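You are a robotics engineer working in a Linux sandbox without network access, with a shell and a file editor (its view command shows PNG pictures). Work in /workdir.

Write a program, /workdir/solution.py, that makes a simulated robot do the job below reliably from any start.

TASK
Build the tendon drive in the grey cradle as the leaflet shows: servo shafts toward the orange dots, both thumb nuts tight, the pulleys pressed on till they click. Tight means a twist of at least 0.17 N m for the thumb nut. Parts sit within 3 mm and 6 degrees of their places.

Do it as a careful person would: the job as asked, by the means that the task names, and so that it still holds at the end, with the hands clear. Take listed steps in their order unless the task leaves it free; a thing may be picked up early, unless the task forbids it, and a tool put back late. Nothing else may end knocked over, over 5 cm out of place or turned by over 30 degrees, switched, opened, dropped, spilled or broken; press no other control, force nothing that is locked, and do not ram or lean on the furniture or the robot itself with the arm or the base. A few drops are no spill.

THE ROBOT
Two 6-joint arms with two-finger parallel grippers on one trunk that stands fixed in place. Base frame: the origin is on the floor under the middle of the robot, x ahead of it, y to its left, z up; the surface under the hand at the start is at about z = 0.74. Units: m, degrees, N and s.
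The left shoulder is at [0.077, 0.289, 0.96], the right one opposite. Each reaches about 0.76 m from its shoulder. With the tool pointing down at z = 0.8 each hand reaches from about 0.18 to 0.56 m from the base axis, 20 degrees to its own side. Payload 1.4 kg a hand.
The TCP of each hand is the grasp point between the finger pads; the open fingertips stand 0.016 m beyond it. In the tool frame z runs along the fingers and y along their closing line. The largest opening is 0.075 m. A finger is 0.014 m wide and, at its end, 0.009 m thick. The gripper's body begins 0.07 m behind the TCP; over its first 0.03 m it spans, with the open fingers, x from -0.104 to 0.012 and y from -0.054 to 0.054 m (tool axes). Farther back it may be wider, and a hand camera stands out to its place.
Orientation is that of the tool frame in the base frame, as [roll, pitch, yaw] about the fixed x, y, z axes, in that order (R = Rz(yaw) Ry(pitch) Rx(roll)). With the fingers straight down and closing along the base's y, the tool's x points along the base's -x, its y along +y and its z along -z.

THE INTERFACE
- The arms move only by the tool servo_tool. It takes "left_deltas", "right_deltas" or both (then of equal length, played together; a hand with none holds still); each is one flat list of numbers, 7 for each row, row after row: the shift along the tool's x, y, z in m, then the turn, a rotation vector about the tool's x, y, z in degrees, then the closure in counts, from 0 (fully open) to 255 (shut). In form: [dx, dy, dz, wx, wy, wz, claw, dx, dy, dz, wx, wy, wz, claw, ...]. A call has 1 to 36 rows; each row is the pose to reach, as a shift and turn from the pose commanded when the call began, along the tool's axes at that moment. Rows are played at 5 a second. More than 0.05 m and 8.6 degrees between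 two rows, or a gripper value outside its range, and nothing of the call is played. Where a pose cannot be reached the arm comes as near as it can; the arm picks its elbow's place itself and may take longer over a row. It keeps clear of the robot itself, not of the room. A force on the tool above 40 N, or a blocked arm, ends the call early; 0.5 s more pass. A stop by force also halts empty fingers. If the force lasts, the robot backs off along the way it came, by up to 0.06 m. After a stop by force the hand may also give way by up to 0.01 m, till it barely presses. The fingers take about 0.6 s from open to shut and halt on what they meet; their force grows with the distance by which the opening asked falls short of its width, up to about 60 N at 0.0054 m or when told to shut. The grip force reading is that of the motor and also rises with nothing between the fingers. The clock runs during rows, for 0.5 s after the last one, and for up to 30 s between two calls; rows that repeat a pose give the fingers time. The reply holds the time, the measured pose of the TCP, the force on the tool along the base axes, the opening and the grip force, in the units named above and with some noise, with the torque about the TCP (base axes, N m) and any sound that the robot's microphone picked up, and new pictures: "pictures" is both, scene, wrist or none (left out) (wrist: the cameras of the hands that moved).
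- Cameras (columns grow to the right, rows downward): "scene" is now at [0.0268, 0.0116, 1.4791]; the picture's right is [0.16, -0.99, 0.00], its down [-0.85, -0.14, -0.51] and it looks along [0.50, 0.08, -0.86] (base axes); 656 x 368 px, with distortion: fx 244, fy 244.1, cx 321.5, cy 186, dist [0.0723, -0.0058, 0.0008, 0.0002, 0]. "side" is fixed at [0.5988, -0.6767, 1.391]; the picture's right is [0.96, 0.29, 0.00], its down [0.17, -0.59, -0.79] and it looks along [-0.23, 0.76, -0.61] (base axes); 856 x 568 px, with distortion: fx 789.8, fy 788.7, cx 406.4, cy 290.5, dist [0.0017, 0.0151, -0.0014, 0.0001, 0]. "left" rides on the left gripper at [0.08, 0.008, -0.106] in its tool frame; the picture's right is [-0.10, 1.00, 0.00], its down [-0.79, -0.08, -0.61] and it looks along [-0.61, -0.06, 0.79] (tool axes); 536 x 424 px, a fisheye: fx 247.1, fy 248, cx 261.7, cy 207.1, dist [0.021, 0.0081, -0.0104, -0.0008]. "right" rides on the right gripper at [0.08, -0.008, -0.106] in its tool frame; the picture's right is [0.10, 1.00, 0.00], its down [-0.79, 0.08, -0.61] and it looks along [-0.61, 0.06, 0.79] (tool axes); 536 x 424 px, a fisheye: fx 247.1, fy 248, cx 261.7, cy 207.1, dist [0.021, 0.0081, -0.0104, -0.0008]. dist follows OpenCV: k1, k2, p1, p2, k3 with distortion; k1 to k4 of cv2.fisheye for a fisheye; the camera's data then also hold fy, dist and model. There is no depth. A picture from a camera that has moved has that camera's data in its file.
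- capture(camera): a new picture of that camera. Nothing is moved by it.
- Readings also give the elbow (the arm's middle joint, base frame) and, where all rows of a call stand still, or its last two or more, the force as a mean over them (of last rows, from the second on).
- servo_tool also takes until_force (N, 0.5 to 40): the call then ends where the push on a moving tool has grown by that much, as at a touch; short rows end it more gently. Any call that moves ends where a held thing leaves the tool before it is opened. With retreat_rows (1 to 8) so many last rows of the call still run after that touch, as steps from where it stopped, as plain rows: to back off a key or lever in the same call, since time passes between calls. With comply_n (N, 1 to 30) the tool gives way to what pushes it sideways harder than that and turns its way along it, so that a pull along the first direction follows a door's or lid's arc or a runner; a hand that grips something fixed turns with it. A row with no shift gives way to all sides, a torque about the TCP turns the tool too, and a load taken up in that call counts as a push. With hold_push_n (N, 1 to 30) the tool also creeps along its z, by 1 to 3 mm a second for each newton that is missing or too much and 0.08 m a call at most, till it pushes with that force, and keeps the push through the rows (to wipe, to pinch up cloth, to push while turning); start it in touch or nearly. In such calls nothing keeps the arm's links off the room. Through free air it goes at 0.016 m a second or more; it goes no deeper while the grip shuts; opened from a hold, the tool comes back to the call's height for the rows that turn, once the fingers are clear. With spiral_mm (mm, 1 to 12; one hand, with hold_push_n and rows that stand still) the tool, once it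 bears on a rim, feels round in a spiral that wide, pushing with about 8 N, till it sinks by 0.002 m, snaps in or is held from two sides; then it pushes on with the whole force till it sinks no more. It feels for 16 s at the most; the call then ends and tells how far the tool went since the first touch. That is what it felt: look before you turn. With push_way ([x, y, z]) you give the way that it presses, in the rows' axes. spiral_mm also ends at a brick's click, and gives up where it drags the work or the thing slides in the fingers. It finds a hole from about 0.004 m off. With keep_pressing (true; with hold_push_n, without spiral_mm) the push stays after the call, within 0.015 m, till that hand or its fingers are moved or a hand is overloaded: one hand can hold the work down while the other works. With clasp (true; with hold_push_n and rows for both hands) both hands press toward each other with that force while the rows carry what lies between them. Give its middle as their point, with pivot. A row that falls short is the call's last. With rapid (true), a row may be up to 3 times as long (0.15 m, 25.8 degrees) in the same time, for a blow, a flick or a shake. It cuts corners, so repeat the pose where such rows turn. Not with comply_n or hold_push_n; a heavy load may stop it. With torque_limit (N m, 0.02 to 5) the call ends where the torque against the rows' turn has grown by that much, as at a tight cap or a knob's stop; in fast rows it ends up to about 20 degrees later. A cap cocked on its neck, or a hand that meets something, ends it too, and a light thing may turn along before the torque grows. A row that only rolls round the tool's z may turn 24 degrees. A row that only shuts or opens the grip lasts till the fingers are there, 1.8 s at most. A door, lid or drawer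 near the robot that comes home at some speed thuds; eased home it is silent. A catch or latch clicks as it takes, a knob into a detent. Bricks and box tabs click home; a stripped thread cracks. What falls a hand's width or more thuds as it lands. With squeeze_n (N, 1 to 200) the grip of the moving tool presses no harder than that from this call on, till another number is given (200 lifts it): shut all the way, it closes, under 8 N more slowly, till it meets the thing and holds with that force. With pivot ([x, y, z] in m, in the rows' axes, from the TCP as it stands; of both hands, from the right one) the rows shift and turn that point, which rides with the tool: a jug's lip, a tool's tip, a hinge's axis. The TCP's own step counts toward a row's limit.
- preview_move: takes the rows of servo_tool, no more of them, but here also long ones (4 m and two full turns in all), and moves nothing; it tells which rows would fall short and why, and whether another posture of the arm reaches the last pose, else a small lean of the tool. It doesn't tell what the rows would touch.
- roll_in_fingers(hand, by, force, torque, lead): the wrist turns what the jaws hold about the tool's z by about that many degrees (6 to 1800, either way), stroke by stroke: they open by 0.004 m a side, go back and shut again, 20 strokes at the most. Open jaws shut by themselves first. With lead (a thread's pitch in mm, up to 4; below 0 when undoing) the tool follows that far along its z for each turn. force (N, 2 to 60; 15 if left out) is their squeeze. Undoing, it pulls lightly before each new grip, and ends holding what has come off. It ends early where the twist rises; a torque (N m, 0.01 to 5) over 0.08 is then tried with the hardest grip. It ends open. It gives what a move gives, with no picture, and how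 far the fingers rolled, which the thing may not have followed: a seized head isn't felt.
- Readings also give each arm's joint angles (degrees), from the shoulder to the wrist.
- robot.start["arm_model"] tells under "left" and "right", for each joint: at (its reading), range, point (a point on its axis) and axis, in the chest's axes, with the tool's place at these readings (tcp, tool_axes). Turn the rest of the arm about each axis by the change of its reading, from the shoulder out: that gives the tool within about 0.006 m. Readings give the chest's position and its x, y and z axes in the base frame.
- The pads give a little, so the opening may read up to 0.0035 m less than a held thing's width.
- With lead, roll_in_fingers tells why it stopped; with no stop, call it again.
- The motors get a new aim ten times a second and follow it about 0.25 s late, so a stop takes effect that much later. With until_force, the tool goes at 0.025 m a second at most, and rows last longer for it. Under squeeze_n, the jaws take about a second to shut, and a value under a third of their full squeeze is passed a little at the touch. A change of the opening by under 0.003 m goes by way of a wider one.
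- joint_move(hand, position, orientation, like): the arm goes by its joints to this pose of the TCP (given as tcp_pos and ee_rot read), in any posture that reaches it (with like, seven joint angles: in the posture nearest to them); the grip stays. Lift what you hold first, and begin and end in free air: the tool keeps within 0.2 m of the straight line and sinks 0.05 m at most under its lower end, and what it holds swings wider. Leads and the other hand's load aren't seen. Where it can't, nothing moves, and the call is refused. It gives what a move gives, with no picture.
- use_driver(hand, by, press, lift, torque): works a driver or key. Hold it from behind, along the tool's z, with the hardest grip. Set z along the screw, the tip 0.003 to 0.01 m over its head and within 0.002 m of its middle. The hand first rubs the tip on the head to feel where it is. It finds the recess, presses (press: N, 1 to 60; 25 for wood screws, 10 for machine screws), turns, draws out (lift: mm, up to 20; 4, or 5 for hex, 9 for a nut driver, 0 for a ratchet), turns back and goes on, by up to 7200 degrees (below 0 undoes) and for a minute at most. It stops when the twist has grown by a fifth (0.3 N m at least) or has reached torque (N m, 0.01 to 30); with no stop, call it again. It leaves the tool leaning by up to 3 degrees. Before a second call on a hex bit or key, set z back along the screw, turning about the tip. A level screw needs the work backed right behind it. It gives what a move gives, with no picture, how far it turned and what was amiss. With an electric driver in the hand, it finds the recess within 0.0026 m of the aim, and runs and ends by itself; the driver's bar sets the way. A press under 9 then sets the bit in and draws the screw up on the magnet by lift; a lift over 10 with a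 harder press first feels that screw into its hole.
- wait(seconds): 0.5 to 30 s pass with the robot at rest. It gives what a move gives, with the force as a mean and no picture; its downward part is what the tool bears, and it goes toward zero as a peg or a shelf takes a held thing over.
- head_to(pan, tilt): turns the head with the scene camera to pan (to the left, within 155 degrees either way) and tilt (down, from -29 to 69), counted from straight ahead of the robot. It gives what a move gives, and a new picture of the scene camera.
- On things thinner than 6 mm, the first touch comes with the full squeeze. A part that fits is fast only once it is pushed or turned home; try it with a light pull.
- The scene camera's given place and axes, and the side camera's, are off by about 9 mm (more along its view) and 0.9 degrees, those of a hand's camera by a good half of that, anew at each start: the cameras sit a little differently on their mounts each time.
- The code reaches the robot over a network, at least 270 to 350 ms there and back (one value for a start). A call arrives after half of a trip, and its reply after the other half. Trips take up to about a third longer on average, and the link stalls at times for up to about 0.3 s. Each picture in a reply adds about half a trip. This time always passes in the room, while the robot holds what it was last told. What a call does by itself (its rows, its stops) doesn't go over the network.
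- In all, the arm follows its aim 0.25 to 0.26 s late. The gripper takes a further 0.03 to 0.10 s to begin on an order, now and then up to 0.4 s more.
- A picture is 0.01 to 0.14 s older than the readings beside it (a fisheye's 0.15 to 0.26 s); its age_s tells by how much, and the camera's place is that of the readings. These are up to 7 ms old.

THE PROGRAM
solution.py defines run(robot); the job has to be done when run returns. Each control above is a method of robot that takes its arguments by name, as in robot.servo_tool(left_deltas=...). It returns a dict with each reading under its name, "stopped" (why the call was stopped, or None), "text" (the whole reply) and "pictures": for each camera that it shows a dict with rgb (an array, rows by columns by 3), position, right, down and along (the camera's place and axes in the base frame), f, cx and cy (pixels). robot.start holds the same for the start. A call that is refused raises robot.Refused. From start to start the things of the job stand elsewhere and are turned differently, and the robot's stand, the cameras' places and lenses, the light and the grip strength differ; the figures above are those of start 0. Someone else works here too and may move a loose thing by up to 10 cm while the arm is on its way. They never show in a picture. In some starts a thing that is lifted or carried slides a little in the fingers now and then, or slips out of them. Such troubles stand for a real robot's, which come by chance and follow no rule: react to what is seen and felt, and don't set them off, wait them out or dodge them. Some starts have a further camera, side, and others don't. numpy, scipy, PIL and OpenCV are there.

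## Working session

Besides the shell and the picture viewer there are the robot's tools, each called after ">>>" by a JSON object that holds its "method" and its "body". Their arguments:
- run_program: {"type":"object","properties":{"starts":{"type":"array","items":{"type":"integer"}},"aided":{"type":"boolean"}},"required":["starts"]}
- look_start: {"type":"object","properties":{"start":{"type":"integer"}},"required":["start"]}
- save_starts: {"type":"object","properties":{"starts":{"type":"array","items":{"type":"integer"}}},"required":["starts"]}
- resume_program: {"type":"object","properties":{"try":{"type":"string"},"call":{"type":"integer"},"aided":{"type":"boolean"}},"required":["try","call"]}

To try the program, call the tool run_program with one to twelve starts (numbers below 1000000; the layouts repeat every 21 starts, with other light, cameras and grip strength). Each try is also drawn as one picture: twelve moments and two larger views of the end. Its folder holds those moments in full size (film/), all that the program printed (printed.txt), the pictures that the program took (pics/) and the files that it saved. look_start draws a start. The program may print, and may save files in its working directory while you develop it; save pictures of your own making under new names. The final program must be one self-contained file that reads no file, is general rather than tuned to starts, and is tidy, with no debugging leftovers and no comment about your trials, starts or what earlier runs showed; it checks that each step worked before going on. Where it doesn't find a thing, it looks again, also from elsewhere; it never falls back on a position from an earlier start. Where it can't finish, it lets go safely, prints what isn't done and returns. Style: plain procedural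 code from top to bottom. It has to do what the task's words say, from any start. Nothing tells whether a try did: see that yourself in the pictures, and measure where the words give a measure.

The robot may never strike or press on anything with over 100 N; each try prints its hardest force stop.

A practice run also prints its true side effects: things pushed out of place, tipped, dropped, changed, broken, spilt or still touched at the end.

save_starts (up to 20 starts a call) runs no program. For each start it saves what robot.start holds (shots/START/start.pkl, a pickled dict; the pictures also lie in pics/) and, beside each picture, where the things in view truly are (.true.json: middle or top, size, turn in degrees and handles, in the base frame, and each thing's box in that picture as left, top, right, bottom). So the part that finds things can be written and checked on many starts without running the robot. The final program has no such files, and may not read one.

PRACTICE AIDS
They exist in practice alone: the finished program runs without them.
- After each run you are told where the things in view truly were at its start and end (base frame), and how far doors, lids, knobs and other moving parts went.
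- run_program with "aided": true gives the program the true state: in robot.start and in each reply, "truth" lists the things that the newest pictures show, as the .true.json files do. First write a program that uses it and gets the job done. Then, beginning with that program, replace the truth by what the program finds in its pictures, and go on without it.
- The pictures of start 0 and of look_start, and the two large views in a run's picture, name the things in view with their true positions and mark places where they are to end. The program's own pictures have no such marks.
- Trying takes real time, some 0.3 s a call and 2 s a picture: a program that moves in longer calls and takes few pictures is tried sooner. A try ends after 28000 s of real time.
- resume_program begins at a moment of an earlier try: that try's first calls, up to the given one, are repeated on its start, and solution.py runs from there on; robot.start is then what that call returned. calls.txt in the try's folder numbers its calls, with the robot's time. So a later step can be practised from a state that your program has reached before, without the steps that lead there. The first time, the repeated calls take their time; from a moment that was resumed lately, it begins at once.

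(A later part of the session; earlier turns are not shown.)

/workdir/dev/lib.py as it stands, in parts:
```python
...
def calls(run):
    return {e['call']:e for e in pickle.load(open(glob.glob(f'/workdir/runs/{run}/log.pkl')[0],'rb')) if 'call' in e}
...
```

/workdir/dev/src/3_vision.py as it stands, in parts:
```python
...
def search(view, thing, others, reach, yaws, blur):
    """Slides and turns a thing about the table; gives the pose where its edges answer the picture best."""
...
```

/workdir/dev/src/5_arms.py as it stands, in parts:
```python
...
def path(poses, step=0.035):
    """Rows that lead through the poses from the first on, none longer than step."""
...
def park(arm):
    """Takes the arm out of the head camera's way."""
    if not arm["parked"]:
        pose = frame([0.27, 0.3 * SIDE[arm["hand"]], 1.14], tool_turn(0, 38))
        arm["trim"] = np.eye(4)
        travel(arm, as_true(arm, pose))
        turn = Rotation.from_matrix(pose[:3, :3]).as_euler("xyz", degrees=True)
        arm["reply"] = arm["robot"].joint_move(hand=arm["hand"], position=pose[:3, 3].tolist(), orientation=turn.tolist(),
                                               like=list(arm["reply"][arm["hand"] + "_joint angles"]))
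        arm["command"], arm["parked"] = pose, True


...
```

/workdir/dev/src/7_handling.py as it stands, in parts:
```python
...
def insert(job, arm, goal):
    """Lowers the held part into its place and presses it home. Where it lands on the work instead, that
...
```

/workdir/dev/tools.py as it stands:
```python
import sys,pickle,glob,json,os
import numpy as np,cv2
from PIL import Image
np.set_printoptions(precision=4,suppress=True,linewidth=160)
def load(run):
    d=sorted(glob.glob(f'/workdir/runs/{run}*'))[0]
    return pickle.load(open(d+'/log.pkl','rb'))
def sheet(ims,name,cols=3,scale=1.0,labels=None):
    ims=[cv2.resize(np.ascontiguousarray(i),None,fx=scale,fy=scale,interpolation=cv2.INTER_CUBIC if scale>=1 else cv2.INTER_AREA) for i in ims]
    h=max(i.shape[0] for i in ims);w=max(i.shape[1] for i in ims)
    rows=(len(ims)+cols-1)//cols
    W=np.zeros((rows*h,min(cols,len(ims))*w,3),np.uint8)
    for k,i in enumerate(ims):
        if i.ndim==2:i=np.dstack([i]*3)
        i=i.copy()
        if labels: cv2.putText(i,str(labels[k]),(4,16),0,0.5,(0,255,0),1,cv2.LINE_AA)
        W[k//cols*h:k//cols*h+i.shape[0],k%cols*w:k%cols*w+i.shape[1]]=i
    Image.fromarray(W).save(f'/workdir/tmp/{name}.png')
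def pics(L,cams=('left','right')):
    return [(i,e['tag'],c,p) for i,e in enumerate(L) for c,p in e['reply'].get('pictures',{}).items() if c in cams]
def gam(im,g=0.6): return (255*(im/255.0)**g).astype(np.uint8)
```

```bash
cd /workdir; cat dev/src/3_vision.py; cat dev/sv.py dev/lib.py
```

```text
# ---------------------------------------------------------------- pictures

FINGER_OUTLINE = np.array([[8.7, 20.8, -49.8], [8.2, 15.2, -35], [8.2, 9, -20.1], [7.5, 6.6, -12.2], [7.8, 4, 1.7], [7.6, 2, 13.7], [6, 1, 16],
                           [5.2, -0.1, 15.4], [-3.7, -0.2, 14.9], [-15.3, -0.5, 0.7], [-31.6, 0.4, -18.7], [-48.4, 1.6, -36.5]]) / 1e3


def contrast_table():
    """For each pair of tints, the mix of red, green and blue that rises by one from the first to the second and heeds shade
    little. A fourth number lets any change of colour count at the top of brass, which mirrors what is over it."""
    tints = TINTS.reshape(-1, 3)
    table = np.zeros((len(tints), len(tints), 4))
    for (a, one), (b, other) in itertools.product(enumerate(tints), repeat=2):
        if np.linalg.norm(other - one) > 50:
            mix = np.linalg.solve(300 * np.eye(3) + 0.06 * (np.outer(one, one) + np.outer(other, other)), other - one)
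            table[a, b] = *mix / (mix @ (other - one)), 0.007 * (2 * BRASS + 1 in (a, b))
    return table


CONTRAST = contrast_table()


def view_of(picture):
    """A picture with its colours balanced on the wood of the table, each pixel's paint, the lens and the camera's pose."""
    rgb = picture["rgb"].astype(np.float32)
    red, green, blue = rgb.transpose(2, 0, 1)
    wood = (red > 1.15 * green) & (red < 1.75 * green) & (green > 1.2 * blue) & (red > 70)
    if wood.sum() > 500:
        rgb *= TINTS[WOOD, 1] / np.median(rgb[wood], 0)
    red, green, blue = cv2.GaussianBlur(rgb, (0, 0), 0.7).transpose(2, 0, 1)
    total = red + green + blue + 15
    warm, ruddy = (red - blue) / total, (red + blue - 2 * green) / total
    paint = np.select([(warm > 0.3) & (ruddy > np.interp(total, (230, 370), (0.09, 0.0))),
                       (warm > 0.07) & (ruddy < -0.08) | (warm > 0.34) & (total > 100) & (total < 300),
                       total < 190, (warm < 0.13) & (total > 500), warm < 0.13], [ORANGE, BRASS, BLACK, WHITE, GREY], WOOD)
    clear = np.zeros(paint.shape, np.uint8)
    clear[4:-4, 4:-4] = 1
    if picture["model"] == "fisheye":
        rows, columns = np.indices(paint.shape)
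        clear[np.hypot(columns - picture["cx"], rows - picture["cy"]) > 1.04 * picture["f"]] = 0
    axes = Rotation.from_matrix(np.column_stack([picture["right"], picture["down"], picture["along"]])).as_matrix()
    return {"rgb": rgb, "paint": paint.astype(np.uint8), "clear": clear, "pose": frame(picture["position"], axes),
            "lens": {key: picture[key] for key in ("f", "fy", "cx", "cy", "dist", "model")}}


def project(view, points):
    """The pixels of points."""
    lens, k = view["lens"], view["lens"]["dist"]
    x, y, z = np.moveaxis((points - view["pose"][:3, 3]) @ view["pose"][:3, :3], -1, 0)
    if lens["model"] == "fisheye":
        off = np.hypot(x, y) + 1e-12
        angle = np.arctan2(off, z)
        square = np.minimum(angle * angle, 1.7)
        scale = angle * (1 + square * (k[0] + square * (k[1] + square * (k[2] + square * k[3])))) / off
        u, v = x * scale, y * scale
    else:
        x, y = x / np.maximum(z, 0.01), y / np.maximum(z, 0.01)
        square = np.minimum(x * x + y * y, 4.0)
        scale = 1 + square * (k[0] + square * (k[1] + square * k[4]))
        u = x * scale + 2 * k[2] * x * y + k[3] * (square + 2 * x * x)
        v = y * scale + k[2] * (square + 2 * y * y) + 2 * k[3] * x * y
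    return np.stack([lens["f"] * u + lens["cx"], lens["fy"] * v + lens["cy"]], -1)


def pixels_at(image, spots):
    """What an image holds at the nearest pixels; zero outside it."""
    column, row = np.moveaxis(np.rint(spots).astype(int), -1, 0)
    inside = (row >= 0) & (row < image.shape[0]) & (column >= 0) & (column < image.shape[1])
    return image[row * inside, column * inside] * inside


def hide_fingers(view, mount, gap):
    """Marks the pixels that the camera's own gripper covers."""
    one = np.vstack([[[9, 28, -62], [9, 27, -52]], FINGER_OUTLINE * 1e3]) / 1e3 + [0, gap / 2, 0]
    rim = project(dict(view, pose=mount), np.vstack([one, one[::-1] * [1, -1, 1]]))
    rows = view["clear"].shape[0]
    cover = cv2.fillPoly(np.zeros_like(view["clear"]), [np.rint(np.vstack([rim, [rim[-1, 0], rows], [rim[0, 0], rows]])).astype(np.int32)], 1)
    view["clear"] = view["clear"] * (1 - cv2.dilate(cover, np.ones((7, 7), np.uint8)))


# ---------------------------------------------------------------- fitting shapes to a picture

RADII, WIDE_RADII = (5, 3, 2, 2), (8, 5, 3, 2, 2)  # how many pixels away an edge is sought in each round of a fit


def edges_of(view, thing, others, pixels=3.0):
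    """The edges of a thing that the camera should see: their points on the thing, normals in the picture, colour mixes and weights."""
    eye, pose, f = view["pose"][:3, 3], thing["pose"], view["lens"]["f"]
    own_eye = carry(inv(pose), eye)
    own, ways = outline(SHAPES[thing["kind"]], own_eye, pixels * np.linalg.norm(own_eye) / f)
    keep = pixels_at(view["clear"], project(view, carry(pose, own))) > 0
    own, points, ways = own[keep], carry(pose, own[keep]), ways[keep] @ pose[:3, :3].T
    spot, reach = project(view, points), np.linalg.norm(points - eye, axis=1)
    rays = (points - eye) / reach[:, None]
    aside = np.cross(rays, ways)
    slant = np.linalg.norm(aside, axis=1)
    aside /= slant[:, None] + 1e-9
    along = project(view, points + 1e-4 * ways) - spot
    normal = along[:, ::-1] * [1, -1] / (np.linalg.norm(along, axis=1)[:, None] + 1e-12)
    normal *= np.sign(((project(view, points + 1e-4 * aside) - spot) * normal).sum(1))[:, None]
    fan = np.concatenate([rays + aside * k / f for k in (0, -0.4, 0.4, -2.5, 2.5)])
    depth, tint = (found.reshape(5, -1) for found in cast([thing] + without(others, thing), eye, fan))
    mix = CONTRAST[tint[1], tint[2]]
    weight = np.where((tint[1] == tint[3]) & (tint[2] == tint[4]), 1.0, 0.3) * np.where(tint[1] // 2 == tint[2] // 2, 0.6, 1.0)
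    keep = (depth[0] > reach - 0.0006) & (slant > 0.25) & (depth[1:3].min(0) < reach + 0.004) & mix.any(1)
    return own[keep], normal[keep], mix[keep], weight[keep]


def find_edges(view, spot, normal, mix, radius):
    """How far along its normal each edge really lies, in pixels, and how clear it is there, from 0 to 1."""
    steps = np.arange(-radius - 1.5, radius + 1.6, 0.5)
    profile = 0
    for slide in (-1.0, 0.0, 1.0):
        at = (spot + slide * normal[:, ::-1] * [1, -1])[:, None] + steps[:, None] * normal[:, None]
        profile = profile + cv2.remap(view["rgb"], at.astype(np.float32), None, cv2.INTER_LINEAR, borderMode=cv2.BORDER_REPLICATE) / 3
    change = (profile[:, 4:] + profile[:, 3:-1] - profile[:, 1:-3] - profile[:, :-4]) / 2
    rise = np.maximum(np.einsum("nkc,nc->nk", change, mix[:, :3]), np.linalg.norm(change, axis=2) * mix[:, 3:])
    left, middle, right, steps = rise[:, :-2], rise[:, 1:-1], rise[:, 2:], steps[3:-3]
    peaks = np.where((middle >= left) & (middle > right) & (middle > 0), middle, 0)
    best = np.arange(len(spot)), (np.minimum(peaks, 0.5) * np.exp(-0.8 * (steps / radius) ** 2)).argmax(1)
    between_steps = np.clip((right[best] - left[best]) / (2 * middle[best] - left[best] - right[best] + 1e-9), -1, 1)
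    return steps[best[1]] + 0.25 * between_steps, np.clip(peaks[best] / 0.22, 0, 1) ** 2


def slopes(view, points, normal, about):
    """How each edge moves along its normal in the picture as its point is shifted along and turned round the axes of a frame."""
    spot = project(view, points)
    pull = np.column_stack([((project(view, points + 1e-5 * axis) - spot) * normal).sum(1) / 1e-5 for axis in about[:3, :3].T])
    return np.hstack([pull, np.cross(carry(inv(about), points), pull)])


def fit(views, thing, others, about, spread, radii=RADII):
    """Moves a thing till its edges lie on those in the pictures. It is expected to stay within `spread` (three shifts
    in mm, three turns) along the axes of the frame `about`. Gives the thing as found, with the share of edges met."""
    stiffness = np.diag(1 / np.concatenate([np.array(spread[:3]) / 1e3, np.radians(spread[3:])]) ** 2)
    step, found, others = np.zeros(6), dict(thing, share=0.0), without(others, thing)
    for radius in radii:
        rows = []
        for view in views:
            own, normal, mix, weight = edges_of(view, found, others)
            points = carry(found["pose"], own)
            if len(points) >= 6:
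                slope, sight = slopes(view, points, normal, about), (points.mean(0) - view["pose"][:3, 3]) @ about[:3, :3]
                if thing["kind"] in SMALL:  # its size in the picture doesn't tell how far off it is
                    slope[:, :3] -= np.outer(slope[:, :3] @ sight, sight) / (sight @ sight)
                rows.append((*find_edges(view, project(view, points), normal, mix, radius), weight, slope))
        if not rows:
            return dict(thing, share=0.0)
        (off, clarity, weight, slope), change = map(np.concatenate, zip(*rows)), np.zeros(6)
        for _ in range(5):
            trust = min(2, 50 * len(rows) / weight.sum()) * weight * clarity / (1 + (3 * (off - slope @ change) / radius) ** 2)
            change = np.linalg.solve(slope.T @ (slope * trust[:, None]) + stiffness, slope.T @ (trust * off) - stiffness @ step)
        step = step + change
        found = dict(thing, pose=about @ frame(step[:3], rot(step[3:])) @ inv(about) @ thing["pose"],
                     share=(weight * clarity * (np.abs(off - slope @ change) < 1.0)).sum() / weight.sum())
    return found


def search(view, thing, others, reach, yaws, blur):
    """Slides and turns a thing about the table; gives the pose where its edges answer the picture best."""
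    if blur not in view:
        view[blur] = np.gradient(cv2.GaussianBlur(view["rgb"], (0, 0), blur), axis=(1, 0))
    step = blur * np.linalg.norm(thing["pose"][:3, 3] - view["pose"][:3, 3]) / view["lens"]["f"]
    steps = np.arange(-int(reach / step), int(reach / step) + 1) * step
    shifts = np.array([(x, y, 0) for x in steps for y in steps if np.hypot(x, y) <= reach])
    others, best = without(others, thing), (-9.0, thing["pose"])
    for yaw in yaws:
        pose = spun(thing["pose"], middle_of(thing), yaw)
        own, normal, mix, weight = edges_of(view, dict(thing, pose=pose), others, 2 * blur)
        if len(own) > 3:
            at = project(view, carry(pose, own)[:, None] + shifts).astype(np.float32)
            rise = sum(np.einsum("nkc,nc->nk", cv2.remap(slope, at, None, cv2.INTER_LINEAR), mix[:, :3] * normal[:, [k]]) for k, slope in enumerate(view[blur]))
            score = weight @ np.clip(2.5 * blur * rise, -0.1, 0.6) / weight.sum()
            if score.max() > best[0]:
                best = score.max(), frame(shifts[score.argmax()]) @ pose
    return best[1]


def find_mount(mount, views):
    """Where a hand's camera sits on its tool, from the outline of the fingers in its pictures."""
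    counts = np.maximum(2, np.linalg.norm(np.diff(FINGER_OUTLINE, axis=0), axis=1) // 0.0015).astype(int)
    ways = np.repeat(np.diff(FINGER_OUTLINE, axis=0), counts, 0)
    outer = np.repeat(FINGER_OUTLINE[:-1], counts, 0) + ways * np.concatenate([(np.arange(n) + 0.5) / n for n in counts])[:, None]
    stiffness, step = np.diag(1 / np.array([0.003, 0.003, 0.005, 0.005, 0.005, 0.005]) ** 2), np.zeros(6)
    for radius in (25, 20, 12, 8, 5, 4, 3, 2, 2):
        matrix, pull = stiffness.copy(), -stiffness @ step
        for view, side in itertools.product(views, (-1, 1)):
            view = dict(view, pose=mount @ frame(step[:3], rot(step[3:])))
            points = (outer + [0, view["gap"] / 2, 0]) * [1, side, 1]
            spot = project(view, points)
            along = project(view, points + 1e-3 * ways * [1, side, 1]) - spot
            normal = along[:, ::-1] * [-side, side] / np.linalg.norm(along, axis=1)[:, None]
            off, clarity = find_edges(view, spot, normal, np.tile(CONTRAST[2 * BLACK, 2 * WOOD], (len(spot), 1)), radius)
            slope, trust = -slopes(view, points, normal, view["pose"]), 0.3 * clarity / (1 + (3 * off / radius) ** 2)
            matrix += slope.T @ (slope * trust[:, None])
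            pull += slope.T @ (trust * off)
        step = step + np.linalg.solve(matrix, pull)
    return mount @ frame(step[:3], rot(step[3:]))


# ---------------------------------------------------------------- finding things

STEP = 0.004
GRID = np.stack(np.meshgrid(np.arange(0.16, 0.92, STEP), np.arange(-0.6, 0.64, STEP), [TABLE], indexing="ij"), -1)[:, :, 0]
LOOKS = {  # paints, half the footprint along x and y, the height at which it is taken, the height of the foot, headings to try
    "cradle": ((GREY, BLACK), (0.045, 0.1), 0.012, 0.0, 12), "plate": ((WHITE,), (0.023, 0.098), 0.019, REST_HEIGHT, 18),
    "servo": ((BLACK, GREY), (0.022, 0.014), 0.022, 0.0, 6), "nut": ((BRASS, WHITE), (0.012, 0.012), 0.009, 0.0, 1),
    "pulley": ((ORANGE,), (0.013, 0.013), 0.009, 0.0, 1)}
ON_TABLE = (25, 25, 0.05, 0.01, 0.01, 15)
ON_TABLE_NEARBY = (15, 15, 1.2, 0.01, 0.01, 10)
ANYHOW = (15, 15, 15, 12, 12, 15)


def covered(view, things, points):
    """Whether one of the things lies in the line of sight to each point."""
    rays = points.reshape(-1, 3) - view["pose"][:3, 3]
    return (cast(things, view["pose"][:3, 3], rays)[0] < 9).reshape(points.shape[:-1])


def likely_places(view, kind, known, count, bare):
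    """Poses on the table where a patch of the kind's paint and size lies on bare wood."""
    paints, half, height, foot, headings = LOOKS[kind]
    points = GRID + UP * height
    spots = project(view, points)
    clear = (pixels_at(view["clear"], spots) > 0) & ~covered(view, known, points)
    paint = pixels_at(view["paint"], spots)
    own, foreign = (np.isin(paint, paints) & clear).astype(np.float32), ((paint != WOOD) & clear).astype(np.float32)
    radius = int((np.hypot(*half) + 0.04) / STEP)
    window = np.moveaxis(np.mgrid[-radius:radius + 1, -radius:radius + 1], 0, -1) * STEP
    yaws, answers = np.arange(headings) * 180 / headings, []
    for yaw in yaws:
        beyond = (np.abs(window @ yawed(yaw)[:2, :2]) - half).max(-1)
        inside, around = (beyond < 0).astype(np.float32), ((beyond > 0.01) & (beyond < 0.03)).astype(np.float32)
        seen = cv2.filter2D(clear.astype(np.float32), -1, around) + 0.1 * around.sum()
        answers.append(cv2.filter2D(own, -1, inside / inside.sum()) - 1.2 * cv2.filter2D(foreign, -1, around) / seen)
    answer, poses = np.max(answers, 0) * bare, []
    while len(poses) < count and answer.max() > 0.15:
        cell = np.unravel_index(answer.argmax(), answer.shape)
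        poses.append(frame(GRID[cell] + UP * foot, yawed(yaws[np.argmax([each[cell] for each in answers])])))
        answer[np.linalg.norm(GRID - GRID[cell], axis=-1) < 1.3 * max(half)] = 0
    return poses


def faces_forward(view, thing):
    """Tells a thing from its half turn by the shaft, the holes or the dots; above zero if it lies as given."""
    marks, mix = {"servo": ([[10, 0, z] for z in (46, 48, 49.4)], (0.5, 0.5, -1)),
                  "plate": ([[10 * end, y, 4.5] for end, y in POCKETS], (0, 0, -1)),
                  "cradle": ([[38.4 * end, y, 6] for end, y in POCKETS] + [[26.3 * end, y, 24] for end, y in POCKETS], (1, 0, -1))}[thing["kind"]]
    spots = project(view, carry(thing["pose"], np.array([marks, np.multiply(marks, [-1, -1, 1])]) / 1e3))
    level = cv2.remap(view["rgb"], spots.astype(np.float32), None, cv2.INTER_LINEAR) @ mix
    return ((level[0] - level[1]) * pixels_at(view["clear"], spots).min(0)).mean()


def shows_underside(view, thing):
    """Above zero if a round part that lies flat shows the nut's hub, or the pulley's bore in place of its screw."""
    top = carry(thing["pose"], UP * BOUNDS[thing["kind"]]["hi"])
    angles = np.arctan2(*(view["pose"][:3, 3] - top)[1::-1]) + np.linspace(-0.7, 0.7, 9)
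    rings = top + np.arange(22)[:, None, None] / 2e3 * np.stack([np.cos(angles), np.sin(angles), 0 * angles], -1)
    red, green, blue = cv2.remap(view["rgb"], project(view, rings).astype(np.float32), None, cv2.INTER_LINEAR).mean(1).T + 1
    if thing["kind"] == "pulley":
        return 0.22 - blue[:3].mean() / red[14:20].mean()
    return max(min(green[10:k].max(), green[k + 1:].max()) / green[k] for k in range(11, 21)) - 1.02


def locate(view, thing, others, reach, turn, spread=ON_TABLE):
    """Looks for a thing within reach and turn of its pose. Gives it as found, with the share of its edges that were met."""
    size = np.linalg.norm(BOUNDS[thing["kind"]]["hi"][:2])
    pixel = np.linalg.norm(thing["pose"][:3, 3] - view["pose"][:3, 3]) / view["lens"]["f"]
    blur = 1.0 if pixel > 0.002 else 2.0 if size < 0.05 else 3.0
    steps = 0 if thing["kind"] in ROUND and abs(thing["pose"][2, 2]) > 0.9 else int(np.ceil(turn / min(12, np.degrees(3 * blur * pixel / size))))
    others = without(others, thing)
    found = dict(thing, pose=search(view, thing, others, reach, np.linspace(-turn, turn, 2 * steps + 1) * (steps > 0), blur))
    return fit([view], found, others, frame(middle_of(found)), spread, (4 * blur, 3 * blur, 2 * blur, 3, 2, 2))


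def recognize(view, thing, others, reach, spread):
    """Like locate, for a thing of which it isn't known which end is which."""
    found = locate(view, thing, others, reach, 90 if thing["kind"] == "servo" else 10, spread)
    if thing["kind"] not in ROUND and faces_forward(view, found) < 0:
        found["pose"] = found["pose"] @ frame(turn=yawed(180))
    return locate(view, found, without(others, thing), 0.0, 0, spread)


def levelled(thing):
    """The part set exactly upright on the table, or the plate on its rest, if it stands nearly so; else marked as perched."""
    pose = thing["pose"]
    foot = TABLE + REST_HEIGHT * (thing["kind"] == "plate" and pose[2, 3] > TABLE + REST_HEIGHT / 2)
    if pose[2, 2] > np.cos(np.radians(2)) and abs(pose[2, 3] - foot) < 0.007:
        return dict(thing, pose=frame([*pose[:2, 3], foot], yawed(yaw_of(pose))))
    return dict(thing, perched=True)


def identify(view, thing, others, drop):
    """Recognizes a loose part from nearby. If it doesn't look upright, or one of its kind has left the fingers
    at the pose `drop`, all ways to lie are tried."""
    kind, others = thing["kind"], without(others, thing)
    spot = frame([*middle_of(thing)[:2], TABLE], yawed(yaw_of(thing["pose"])))
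    tries = [recognize(view, thing_at(kind, spot) if any(thing["fall"]) else thing, others, 0.02, ON_TABLE_NEARBY)]
    if drop is not None or tries[0]["share"] < 0.7:
        tries += [locate(view, thing_at(kind, spot @ lying(kind, fall), fall), others, 0.035, 180) for fall in FALLS[kind]]
        tries += [recognize(view, thing_at(kind, raised(spot, height)), others, 0.025, (15, 15, 8, 5, 5, 10))
                  for height in (0, REST_HEIGHT) if kind == "plate"]
    note("    lies", [round(each["share"], 2) for each in tries], kind in ROUND and round(shows_underside(view, tries[0]), 2))  # dev
    found = max(tries, key=lambda each: each["share"] + 0.05 * (each is tries[0]))
    if kind in ROUND and found["fall"] != ON_EDGE:
        found = max(tries[::2], key=lambda each: each["share"] + (shows_underside(view, tries[0]) - 0.05) * any(each["fall"]))
    if found["fall"] == ON_EDGE:  # it shows few clear edges then, and its two faces look alike
        found["share"] += 0.12
        if drop is not None and found["pose"][:3, 2] @ drop[:3, 2] < -0.5:
            found["pose"] = spun(found["pose"], middle_of(found), 180)
    if kind == "nut" and recognize(view, thing_at("pulley", spot), others, 0.02, ON_TABLE_NEARBY)["share"] > found["share"] + 0.1:
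        found["share"] = 0.0
    return found if any(found["fall"]) else levelled(found)


def find(view, kind, known, count, bare=1.0):
    """The things of a kind that the head's picture shows on the bare table besides the known ones, the clearest first."""
    found = [recognize(view, thing_at(kind, pose), known, 0.016, ON_TABLE) for pose in likely_places(view, kind, known, count + 2, bare)]
    kept = []
    for thing in sorted(found, key=lambda thing: -thing["share"]):
        if all(apart(thing["pose"], other["pose"])[0] > 0.018 for other in kept):
            kept.append(thing)
    return kept[:count]
import sys;sys.path.insert(0,'/workdir/dev')
from tools import *
os.system("rm -f /workdir/tmp/a.png")
# sv.py run crop(x,y,w,h or -) scale cols names...
run,crop,scale,cols=sys.argv[1:5];ims=[];lab=[]
for n in sys.argv[5:]:
    r=run
    if ':' in n: r,n=n.split(':')
    f=sorted(glob.glob(f'/workdir/runs/{r}/v{n}*.jpg')+glob.glob(f'/workdir/runs/{r}/{n}*.png'))[0];im=np.array(Image.open(f).convert('RGB'))
    if crop!='-': x,y,w,h=map(int,crop.split(','));im=im[y:y+h,x:x+w]
    ims.append(im);lab.append(os.path.basename(f))
sheet(ims,'a',int(cols),float(scale),lab)
from tools import *
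import time
def source(upto=9):
    out=''
    for f in sorted(glob.glob('/workdir/dev/src/*.py')):
        if int(os.path.basename(f)[0])<=upto: out+=open(f).read()
    return out.replace('#SHAPES#',open('/workdir/dev/shapes_param.py').read()+'SHAPES={k:make_shapes(k,p) for k,p in PAR.items()}\n')
open('/workdir/tmp/_all.py','w').write(source())
exec(compile(source(),'/workdir/tmp/_all.py','exec'))
CP={0:(.436,0),1:(.486,.05),2:(.436,0),3:(.486,0),4:(.486,.05),5:(.436,0),6:(.385,.15),7:(.436,0),8:(.536,0),9:(.486,.05),10:(.436,.15),11:(.486,.15),12:(.486,0),13:(.385,.05),14:(.486,0),15:(.436,.05),16:(.486,0),17:(.436,.10),18:(.385,.10),19:(.385,.05),20:(.436,.10)}
NAMES={'servo':'servo','clamp plate':'plate','tendon pulley':'pulley','thumb nut':'nut','plate rest':'rest'}
def truth_things(s):
    seen={}
    for f in glob.glob(f'/workdir/shots/{s%21}/pics/*.true.json'):
        for t in json.load(open(f))['things']: seen[(t['name'],tuple(t['centre']))]=t
    out=[thing_at('cradle',frame([*CP[s%21],0.74]))]
    for k in sorted(seen):
        t=seen[k]
        if t['name'] in NAMES:
            b=thing_at(NAMES[t['name']],frame([*t['centre'][:2],0.754 if t['name']=='clamp plate' else 0.74],yawed(t['yaw']+90)));b['true']=b['pose'].copy();out.append(b)
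    return out
def overlay(view,things,others=(),scale=3,crop=None,g=0.7,pixels=2.5,at=None):
    im=cv2.resize(gam(np.clip(view['rgb'].astype(np.float32)*0.85,0,255),g),None,fx=scale,fy=scale,interpolation=cv2.INTER_CUBIC);allp=[]
    for b in things:
        own,n,mix,w=edges_of(view,b,list(things)+list(others),pixels)
        uv=project(view,carry(b['pose'],own));allp.append(uv)
        for (u,v),ww in zip((uv+0.5)*scale-0.5,w): cv2.circle(im,(int(u*16),int(v*16)),12,(0,255,0) if ww>0.9 else (0,160,255),-1,cv2.LINE_AA,4)
    if crop is not None:
        allp=np.vstack(allp);c=((allp.min(0)+allp.max(0))/2*scale).astype(int) if len(allp) else np.array([0,0])
        if at is not None: c=(project(view,np.asarray(at))*scale).astype(int)
        x=int(np.clip(c[0]-crop[0]//2,0,max(0,im.shape[1]-crop[0])));y=int(np.clip(c[1]-crop[1]//2,0,max(0,im.shape[0]-crop[1])))
        im=im[y:y+crop[1],x:x+crop[0]]
    return im
note=lambda *a:print(*a)
show=lambda *a:None
mm=lambda v,d=1:np.round(np.asarray(v)*1e3,d).tolist()
import pickle
def shown(run):
    L=pickle.load(open(glob.glob(f'/workdir/runs/{run}/log.pkl')[0],'rb'));out={}
    for e in L:
        if 'show' in e: out[e['show'][1:]]=e
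    return out
def view_from(e):
    p=dict(e['picture'],rgb=cv2.imdecode(e['picture']['rgb'],1));v=dict(view_of(p),**e['view'])
    if 'gap' in v:
        hand=min(e['arms'],key=lambda h:abs(e['arms'][h]['mount'][1,3]-0.008*(1 if p.get('hand','left')=='left' else -1))) if False else None
    return v
def calls(run):
    return {e['call']:e for e in pickle.load(open(glob.glob(f'/workdir/runs/{run}/log.pkl')[0],'rb')) if 'call' in e}
def hand_view(run,name):
    e=shown(run)[name];c=calls(run)[int(name[:3])];hand='left' if 'left_deltas' in c['words'] else 'right'
    v=view_from(e);hide_fingers(v,e['arms'][hand]['mount'],v['gap']);v['tool']=v['pose']@inv(e['arms'][hand]['mount']);return v,e,c
def true_in(e,c,start,cradle):
    """truth things of a reply in my frame"""
    T=cradle@inv(frame([*CP[start%21],0.74]));out=[]
    for t in c['reply'].get('truth',[]):
        if t['name'] in NAMES and t['name']!='plate rest':
            k=NAMES[t['name']];h={'nut':0.0064,'pulley':0.007,'servo':0.025,'plate':0.0025}[k]
            z=t['centre'][2]-h
            if abs(z-0.74)<0.0012: z=0.74
            out.append(dict(thing_at(k,T@frame([*t['centre'][:2],z],yawed(t['yaw']+90))),tilt=t['tilt']))
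    return out
```

```bash
cd /workdir; python3 dev/sv.py 037_start176 - 0.6 3 483 485 488 495 504 512
```

```text
(no output)
```

View /workdir/tmp/a.png

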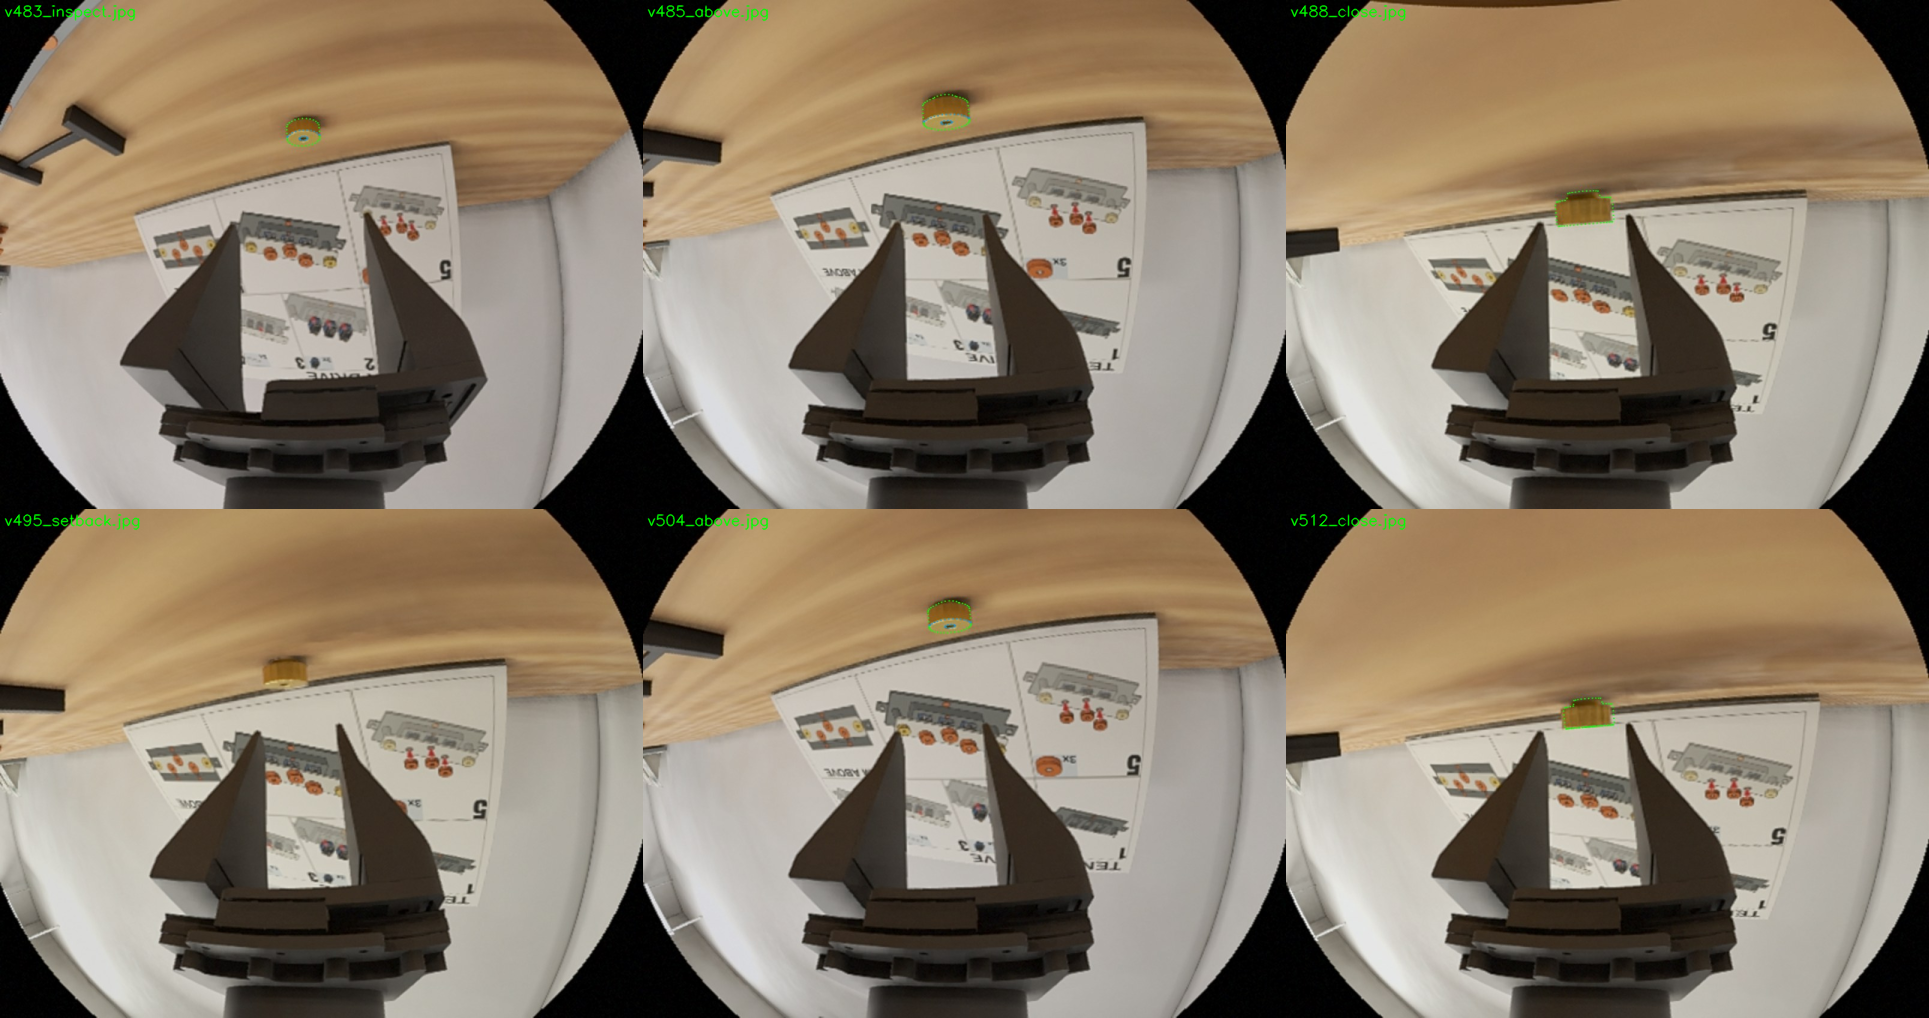

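```bash
cd /workdir; cat > tmp/t80.py <<'E'
import sys;sys.path.insert(0,'/workdir/dev')
from lib import *
import re
for f in sorted(glob.glob('/workdir/runs/03[0-7]_*/notes.txt'),key=lambda f:(int(f.split('start')[1].split('/')[0])%21,f)):
    run=f.split('/')[-2];s=int(run.split('start')[1]);L=open(f).read().split('\n');last=None;C=None;sights=[]
    for l in L:
        if ' MOVE ' in l: last=l;sights=[]
        if ' sight ' in l: sights.append(re.sub(r' ERR.*','',l.split('sight')[1]))
        if last and ('gripped' in l or 'SETBACK' in l):
            m=re.search(r'MOVE (\S+) (\[.*?\]) (\S+) (\w+) tilt (-?\d+)',last)
            if m and int(m.group(5))>=48 and m.group(1)!='plate':
                if C is None: C=calls(run)
                c=C[int(l.split()[0])];j=c['reply'].get(m.group(4)+'_joint angles')
                print('L%d'%(s%21),run,m.group(1),m.group(2),m.group(4),m.group(5),'elbow',j and j[3],'|',' '.join(l.split()[2:])[:60],'|',sights[-1][-18:] if sights else '')
            if 'SETBACK' in l or 'gripped' in l: last=None
E
python3 tmp/t80.py
```

```text
L0 031_start105 nut [666. -92.] right 53 elbow 60.3 | SETBACK the nut is not where it was |  0.0 [0. 0. 0.]
L0 031_start105 pulley [667. -89.] right 50 elbow 65.0 | gripped 27.0 28.1 24.6 [ 0.7 -0.8 2.1] | ] [-0.2  0.1  0.1]
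L3 033_start87 nut [700.  -0.] left 53 elbow 29.5 | gripped 23.9 24.4 19.3 [-0.1 0.8 -1.6] | ] [-2.7  1.9  1.5]
L3 035_start150 nut [701.  -0.] left 53 elbow 27.0 | gripped 23.7 24.4 28.8 [0.7 0.9 0.6] | ] [-2.6  1.4  1.5]
L3 035_start150 pulley [722. -69.] right 56 elbow 36.1 | gripped 26.7 28.1 28.2 [-0. 1.7 1.9] | ] [ 0.8  0.8 -0.6]
L3 036_start171 nut [700.   2.] left 53 elbow 28.5 | gripped 23.2 24.4 29.6 [ 1. -1.6 2.9] |  [-4.2  2.1  1.9] 
L3 036_start171 pulley [ 707. -163.] right 50 elbow 55.5 | gripped 26.7 28.1 29.3 [ 0.3 -1.4 -0.6] |  [-0.4 -0.1  0.2] 
L3 037_start87 nut [701.  -0.] left 53 elbow 29.6 | gripped 23.7 24.4 29.2 [-1.6 -1.7 -0.9] | ] [-2.8  1.7  1.4]
L3 037_start87 pulley [ 706. -162.] right 50 elbow 55.2 | gripped 26.7 28.1 27.9 [-0.1 -1.7 -0.9] | ] [-0.3 -0.1  0.2]
L4 031_start109 pulley [711. -45.] right 55 elbow 40.7 | gripped 26.7 28.1 28.8 [0.6 1. 3.5] | ] [-0.7 -0.3  0.3]
L4 036_start172 pulley [712. -46.] right 55 elbow 40.6 | gripped 27.1 28.1 21.9 [ 2.1 -1.5 1.6] |  [-1.8 -0.8  0.9] 
L7 030_start91 nut [677. -42.] right 50 elbow 48.4 | gripped 23.5 24.4 29.1 [-0.1 2.8 -0.1] | 0.3] [ 0. -0. -0.]
L7 033_start133 nut [677. -42.] right 50 elbow 50.4 | gripped 23.7 24.4 29.1 [ 1.2 -2.4 0.6] | ] [-0.6 -0.3  0.3]
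L7 033_start133 pulley [429. -41.] left 52 elbow 109.5 | gripped 26.6 28.1 28.1 [0.1 0.6 0. ] | ] [ 2.2 -0.5 -1.2]
L7 035_start154 nut [677. -42.] right 50 elbow 42.6 | gripped 23.6 24.4 29.5 [ 0.1 0.3 -0.5] | ] [-0.5 -0.   0.3]
L8 030_start92 nut [750. 109.] left 57 elbow 33.8 | gripped 23.4 24.4 31.6 [ 0.4 -1.2 1.3] | ] [-2.7  1.3  1.2]
L8 035_start155 nut [749. 108.] left 57 elbow 33.4 | gripped 23.5 24.4 31.6 [-1.7 -2.2 0.5] | ] [-1.5  0.6  0.6]
L8 035_start155 nut [741. 114.] left 56 elbow 41.0 | gripped 23.4 24.4 30.6 [-1.4 -0.1 -1.8] | ] [-2.   0.5  0.8]
L8 036_start176 nut [748. 108.] left 57 elbow 37.3 | gripped 23.3 24.4 30.6 [-1.9 1.5 0.4] |  [-2.6  1.1  1. ] 
L8 037_start176 nut [749. 108.] left 57 elbow 38.8 | gripped 1.0 24.4 0.1 [-1.6 -0.2 -0.2] | ] [-6.   2.5  2.2]
L8 037_start176 nut [751.  99.] left 58 elbow 26.6 | SETBACK the part is out of this grasp's reach | ] [-2.7  1.2  0.8]
L8 037_start176 nut [751.  99.] left 58 elbow 24.0 | SETBACK the part is out of this grasp's reach | ] [-4.3  1.9  1.3]
L8 037_start176 nut [752.  99.] left 58 elbow 24.1 | SETBACK the part is out of this grasp's reach | ] [-1.2  0.5  0.6]
L8 037_start176 nut [752.  99.] left 58 elbow 25.8 | SETBACK the part is out of this grasp's reach | ] [-2.4  1.1  0.8]
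L8 037_start176 nut [751.  99.] left 58 elbow 27.2 | SETBACK the part is out of this grasp's reach | ] [-3.2  1.4  1.2]
L8 037_start176 nut [752.  99.] left 58 elbow 24.0 | SETBACK the part is out of this grasp's reach | ] [-1.4  0.4  0.7]
L9 031_start114 pulley [721.  65.] left 55 elbow 42.0 | gripped 26.7 28.1 33.5 [ 0.4 -0.4 1.3] | ] [-0.7  0.4  0.2]
L9 036_start177 pulley [720.  63.] left 55 elbow 42.5 | gripped 27.1 28.1 20.9 [-1. 2.5 -0.3] |  [-0.9  0.4  0.4] 
L11 031_start95 servo [758. 379.] left 55 elbow 26.0 | SETBACK the part is out of this grasp's reach | ] [-4.3 -1.3  1.5]
L11 031_start95 servo [758. 380.] left 55 elbow 26.7 | gripped 20.1 19.6 0.1 [-5.1 -2. -4.7] | ] [-6.4 -1.7  2.2]
L11 033_start137 servo [755. 380.] left 55 elbow 34.4 | gripped 19.1 19.6 27.9 [-0.5 -2.4 -1.1] | ] [-7.6 -2.4  2.4]
L11 036_start179 servo [760. 381.] left 55 elbow 25.7 | SETBACK the part is out of this grasp's reach |  [-0.6 -0.6  0.4] 
L11 036_start179 servo [758. 381.] left 55 elbow 27.3 | gripped 18.9 19.6 27.7 [-4.3 -1.9 2.9] |  [-5.8 -1.9  1.1] 
L11 037_start179 servo [760. 381.] left 55 elbow 47.1 | SETBACK the part is out of this grasp's reach | 8 [22.9  3.9  0. ]
L11 037_start179 servo [759. 381.] left 55 elbow 46.5 | SETBACK the part is out of this grasp's reach | 8 [22.1  1.8  0. ]
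L11 037_start179 servo [759. 381.] left 55 elbow 47.5 | SETBACK the part is out of this grasp's reach | 5 [24.   3.2  0. ]
L11 037_start179 servo [759. 381.] left 55 elbow 46.4 | SETBACK the part is out of this grasp's reach | 7 [22.2  3.1  0. ]
L11 037_start179 servo [759. 381.] left 55 elbow 46.5 | SETBACK the part is out of this grasp's reach | 9 [23.2  2.6  0. ]
L11 037_start179 servo [759. 381.] left 55 elbow 47.3 | SETBACK the part is out of this grasp's reach | 7 [23.1  3.6  0. ]
L11 037_start179 servo [760. 381.] left 55 elbow 46.7 | SETBACK the part is out of this grasp's reach | 7 [22.8  2.5  0. ]
L11 037_start95 servo [758. 380.] left 55 elbow 32.6 | gripped 20.2 19.6 2.4 [-0.3 0.7 -0.5] | -12.8  -4.2   3.9]
L12 030_start96 servo [579.  22.] left 50 elbow 52.3 | gripped 19.4 19.6 30.0 [ 3.1 -0.3 1.5] | ] [-0.1 -2.1 -1. ]
L12 035_start159 servo [580.  23.] left 50 elbow 52.4 | gripped 19.3 19.6 30.8 [ 0. 0.8 -0.3] | ] [ 0.1 -1.8 -0.9]
L13 031_start118 servo [567. 121.] right 50 elbow 48.4 | gripped 19.5 19.6 29.3 [-1.4 0.9 0.7] | ] [-1.4 -2.4  1.3]
L13 032_start139 servo(90,0,0) [399. 205.] left 55 elbow 137.3 | gripped 52.8 54.0 27.5 [ 0.4 -0.3 0.7] | ] [-0.4  1.  -0.6]
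L15 032_start141 nut(0,90,0) [355. 286.] right 49 elbow 50.6 | gripped 23.7 24.4 19.8 [0.9 2. 4.2] | ] [ 0.  -0.5  0.4]
L16 031_start121 nut [689. -16.] right 55 elbow 43.3 | gripped 23.7 24.4 28.4 [-1.1 1.8 0. ] | ] [-2.5 -2.4  1.5]
L16 036_start184 nut [690. -15.] right 55 elbow 42.5 | gripped 23.7 24.4 28.8 [ 2.7 -0.5 0.5] |  [-1.5 -1.6  0.9] 
L16 036_start184 nut [693. -23.] right 53 elbow 44.7 | gripped 23.8 24.4 29.7 [ 1.6 -1.3 0.9] |  [-0.1  0.1  0. ] 
L18 036_start186 pulley [674. -61.] right 50 elbow 56.1 | gripped 26.7 28.1 28.7 [-1.3 1.1 0.8] |  [-0.   0.2 -0. ] 
```

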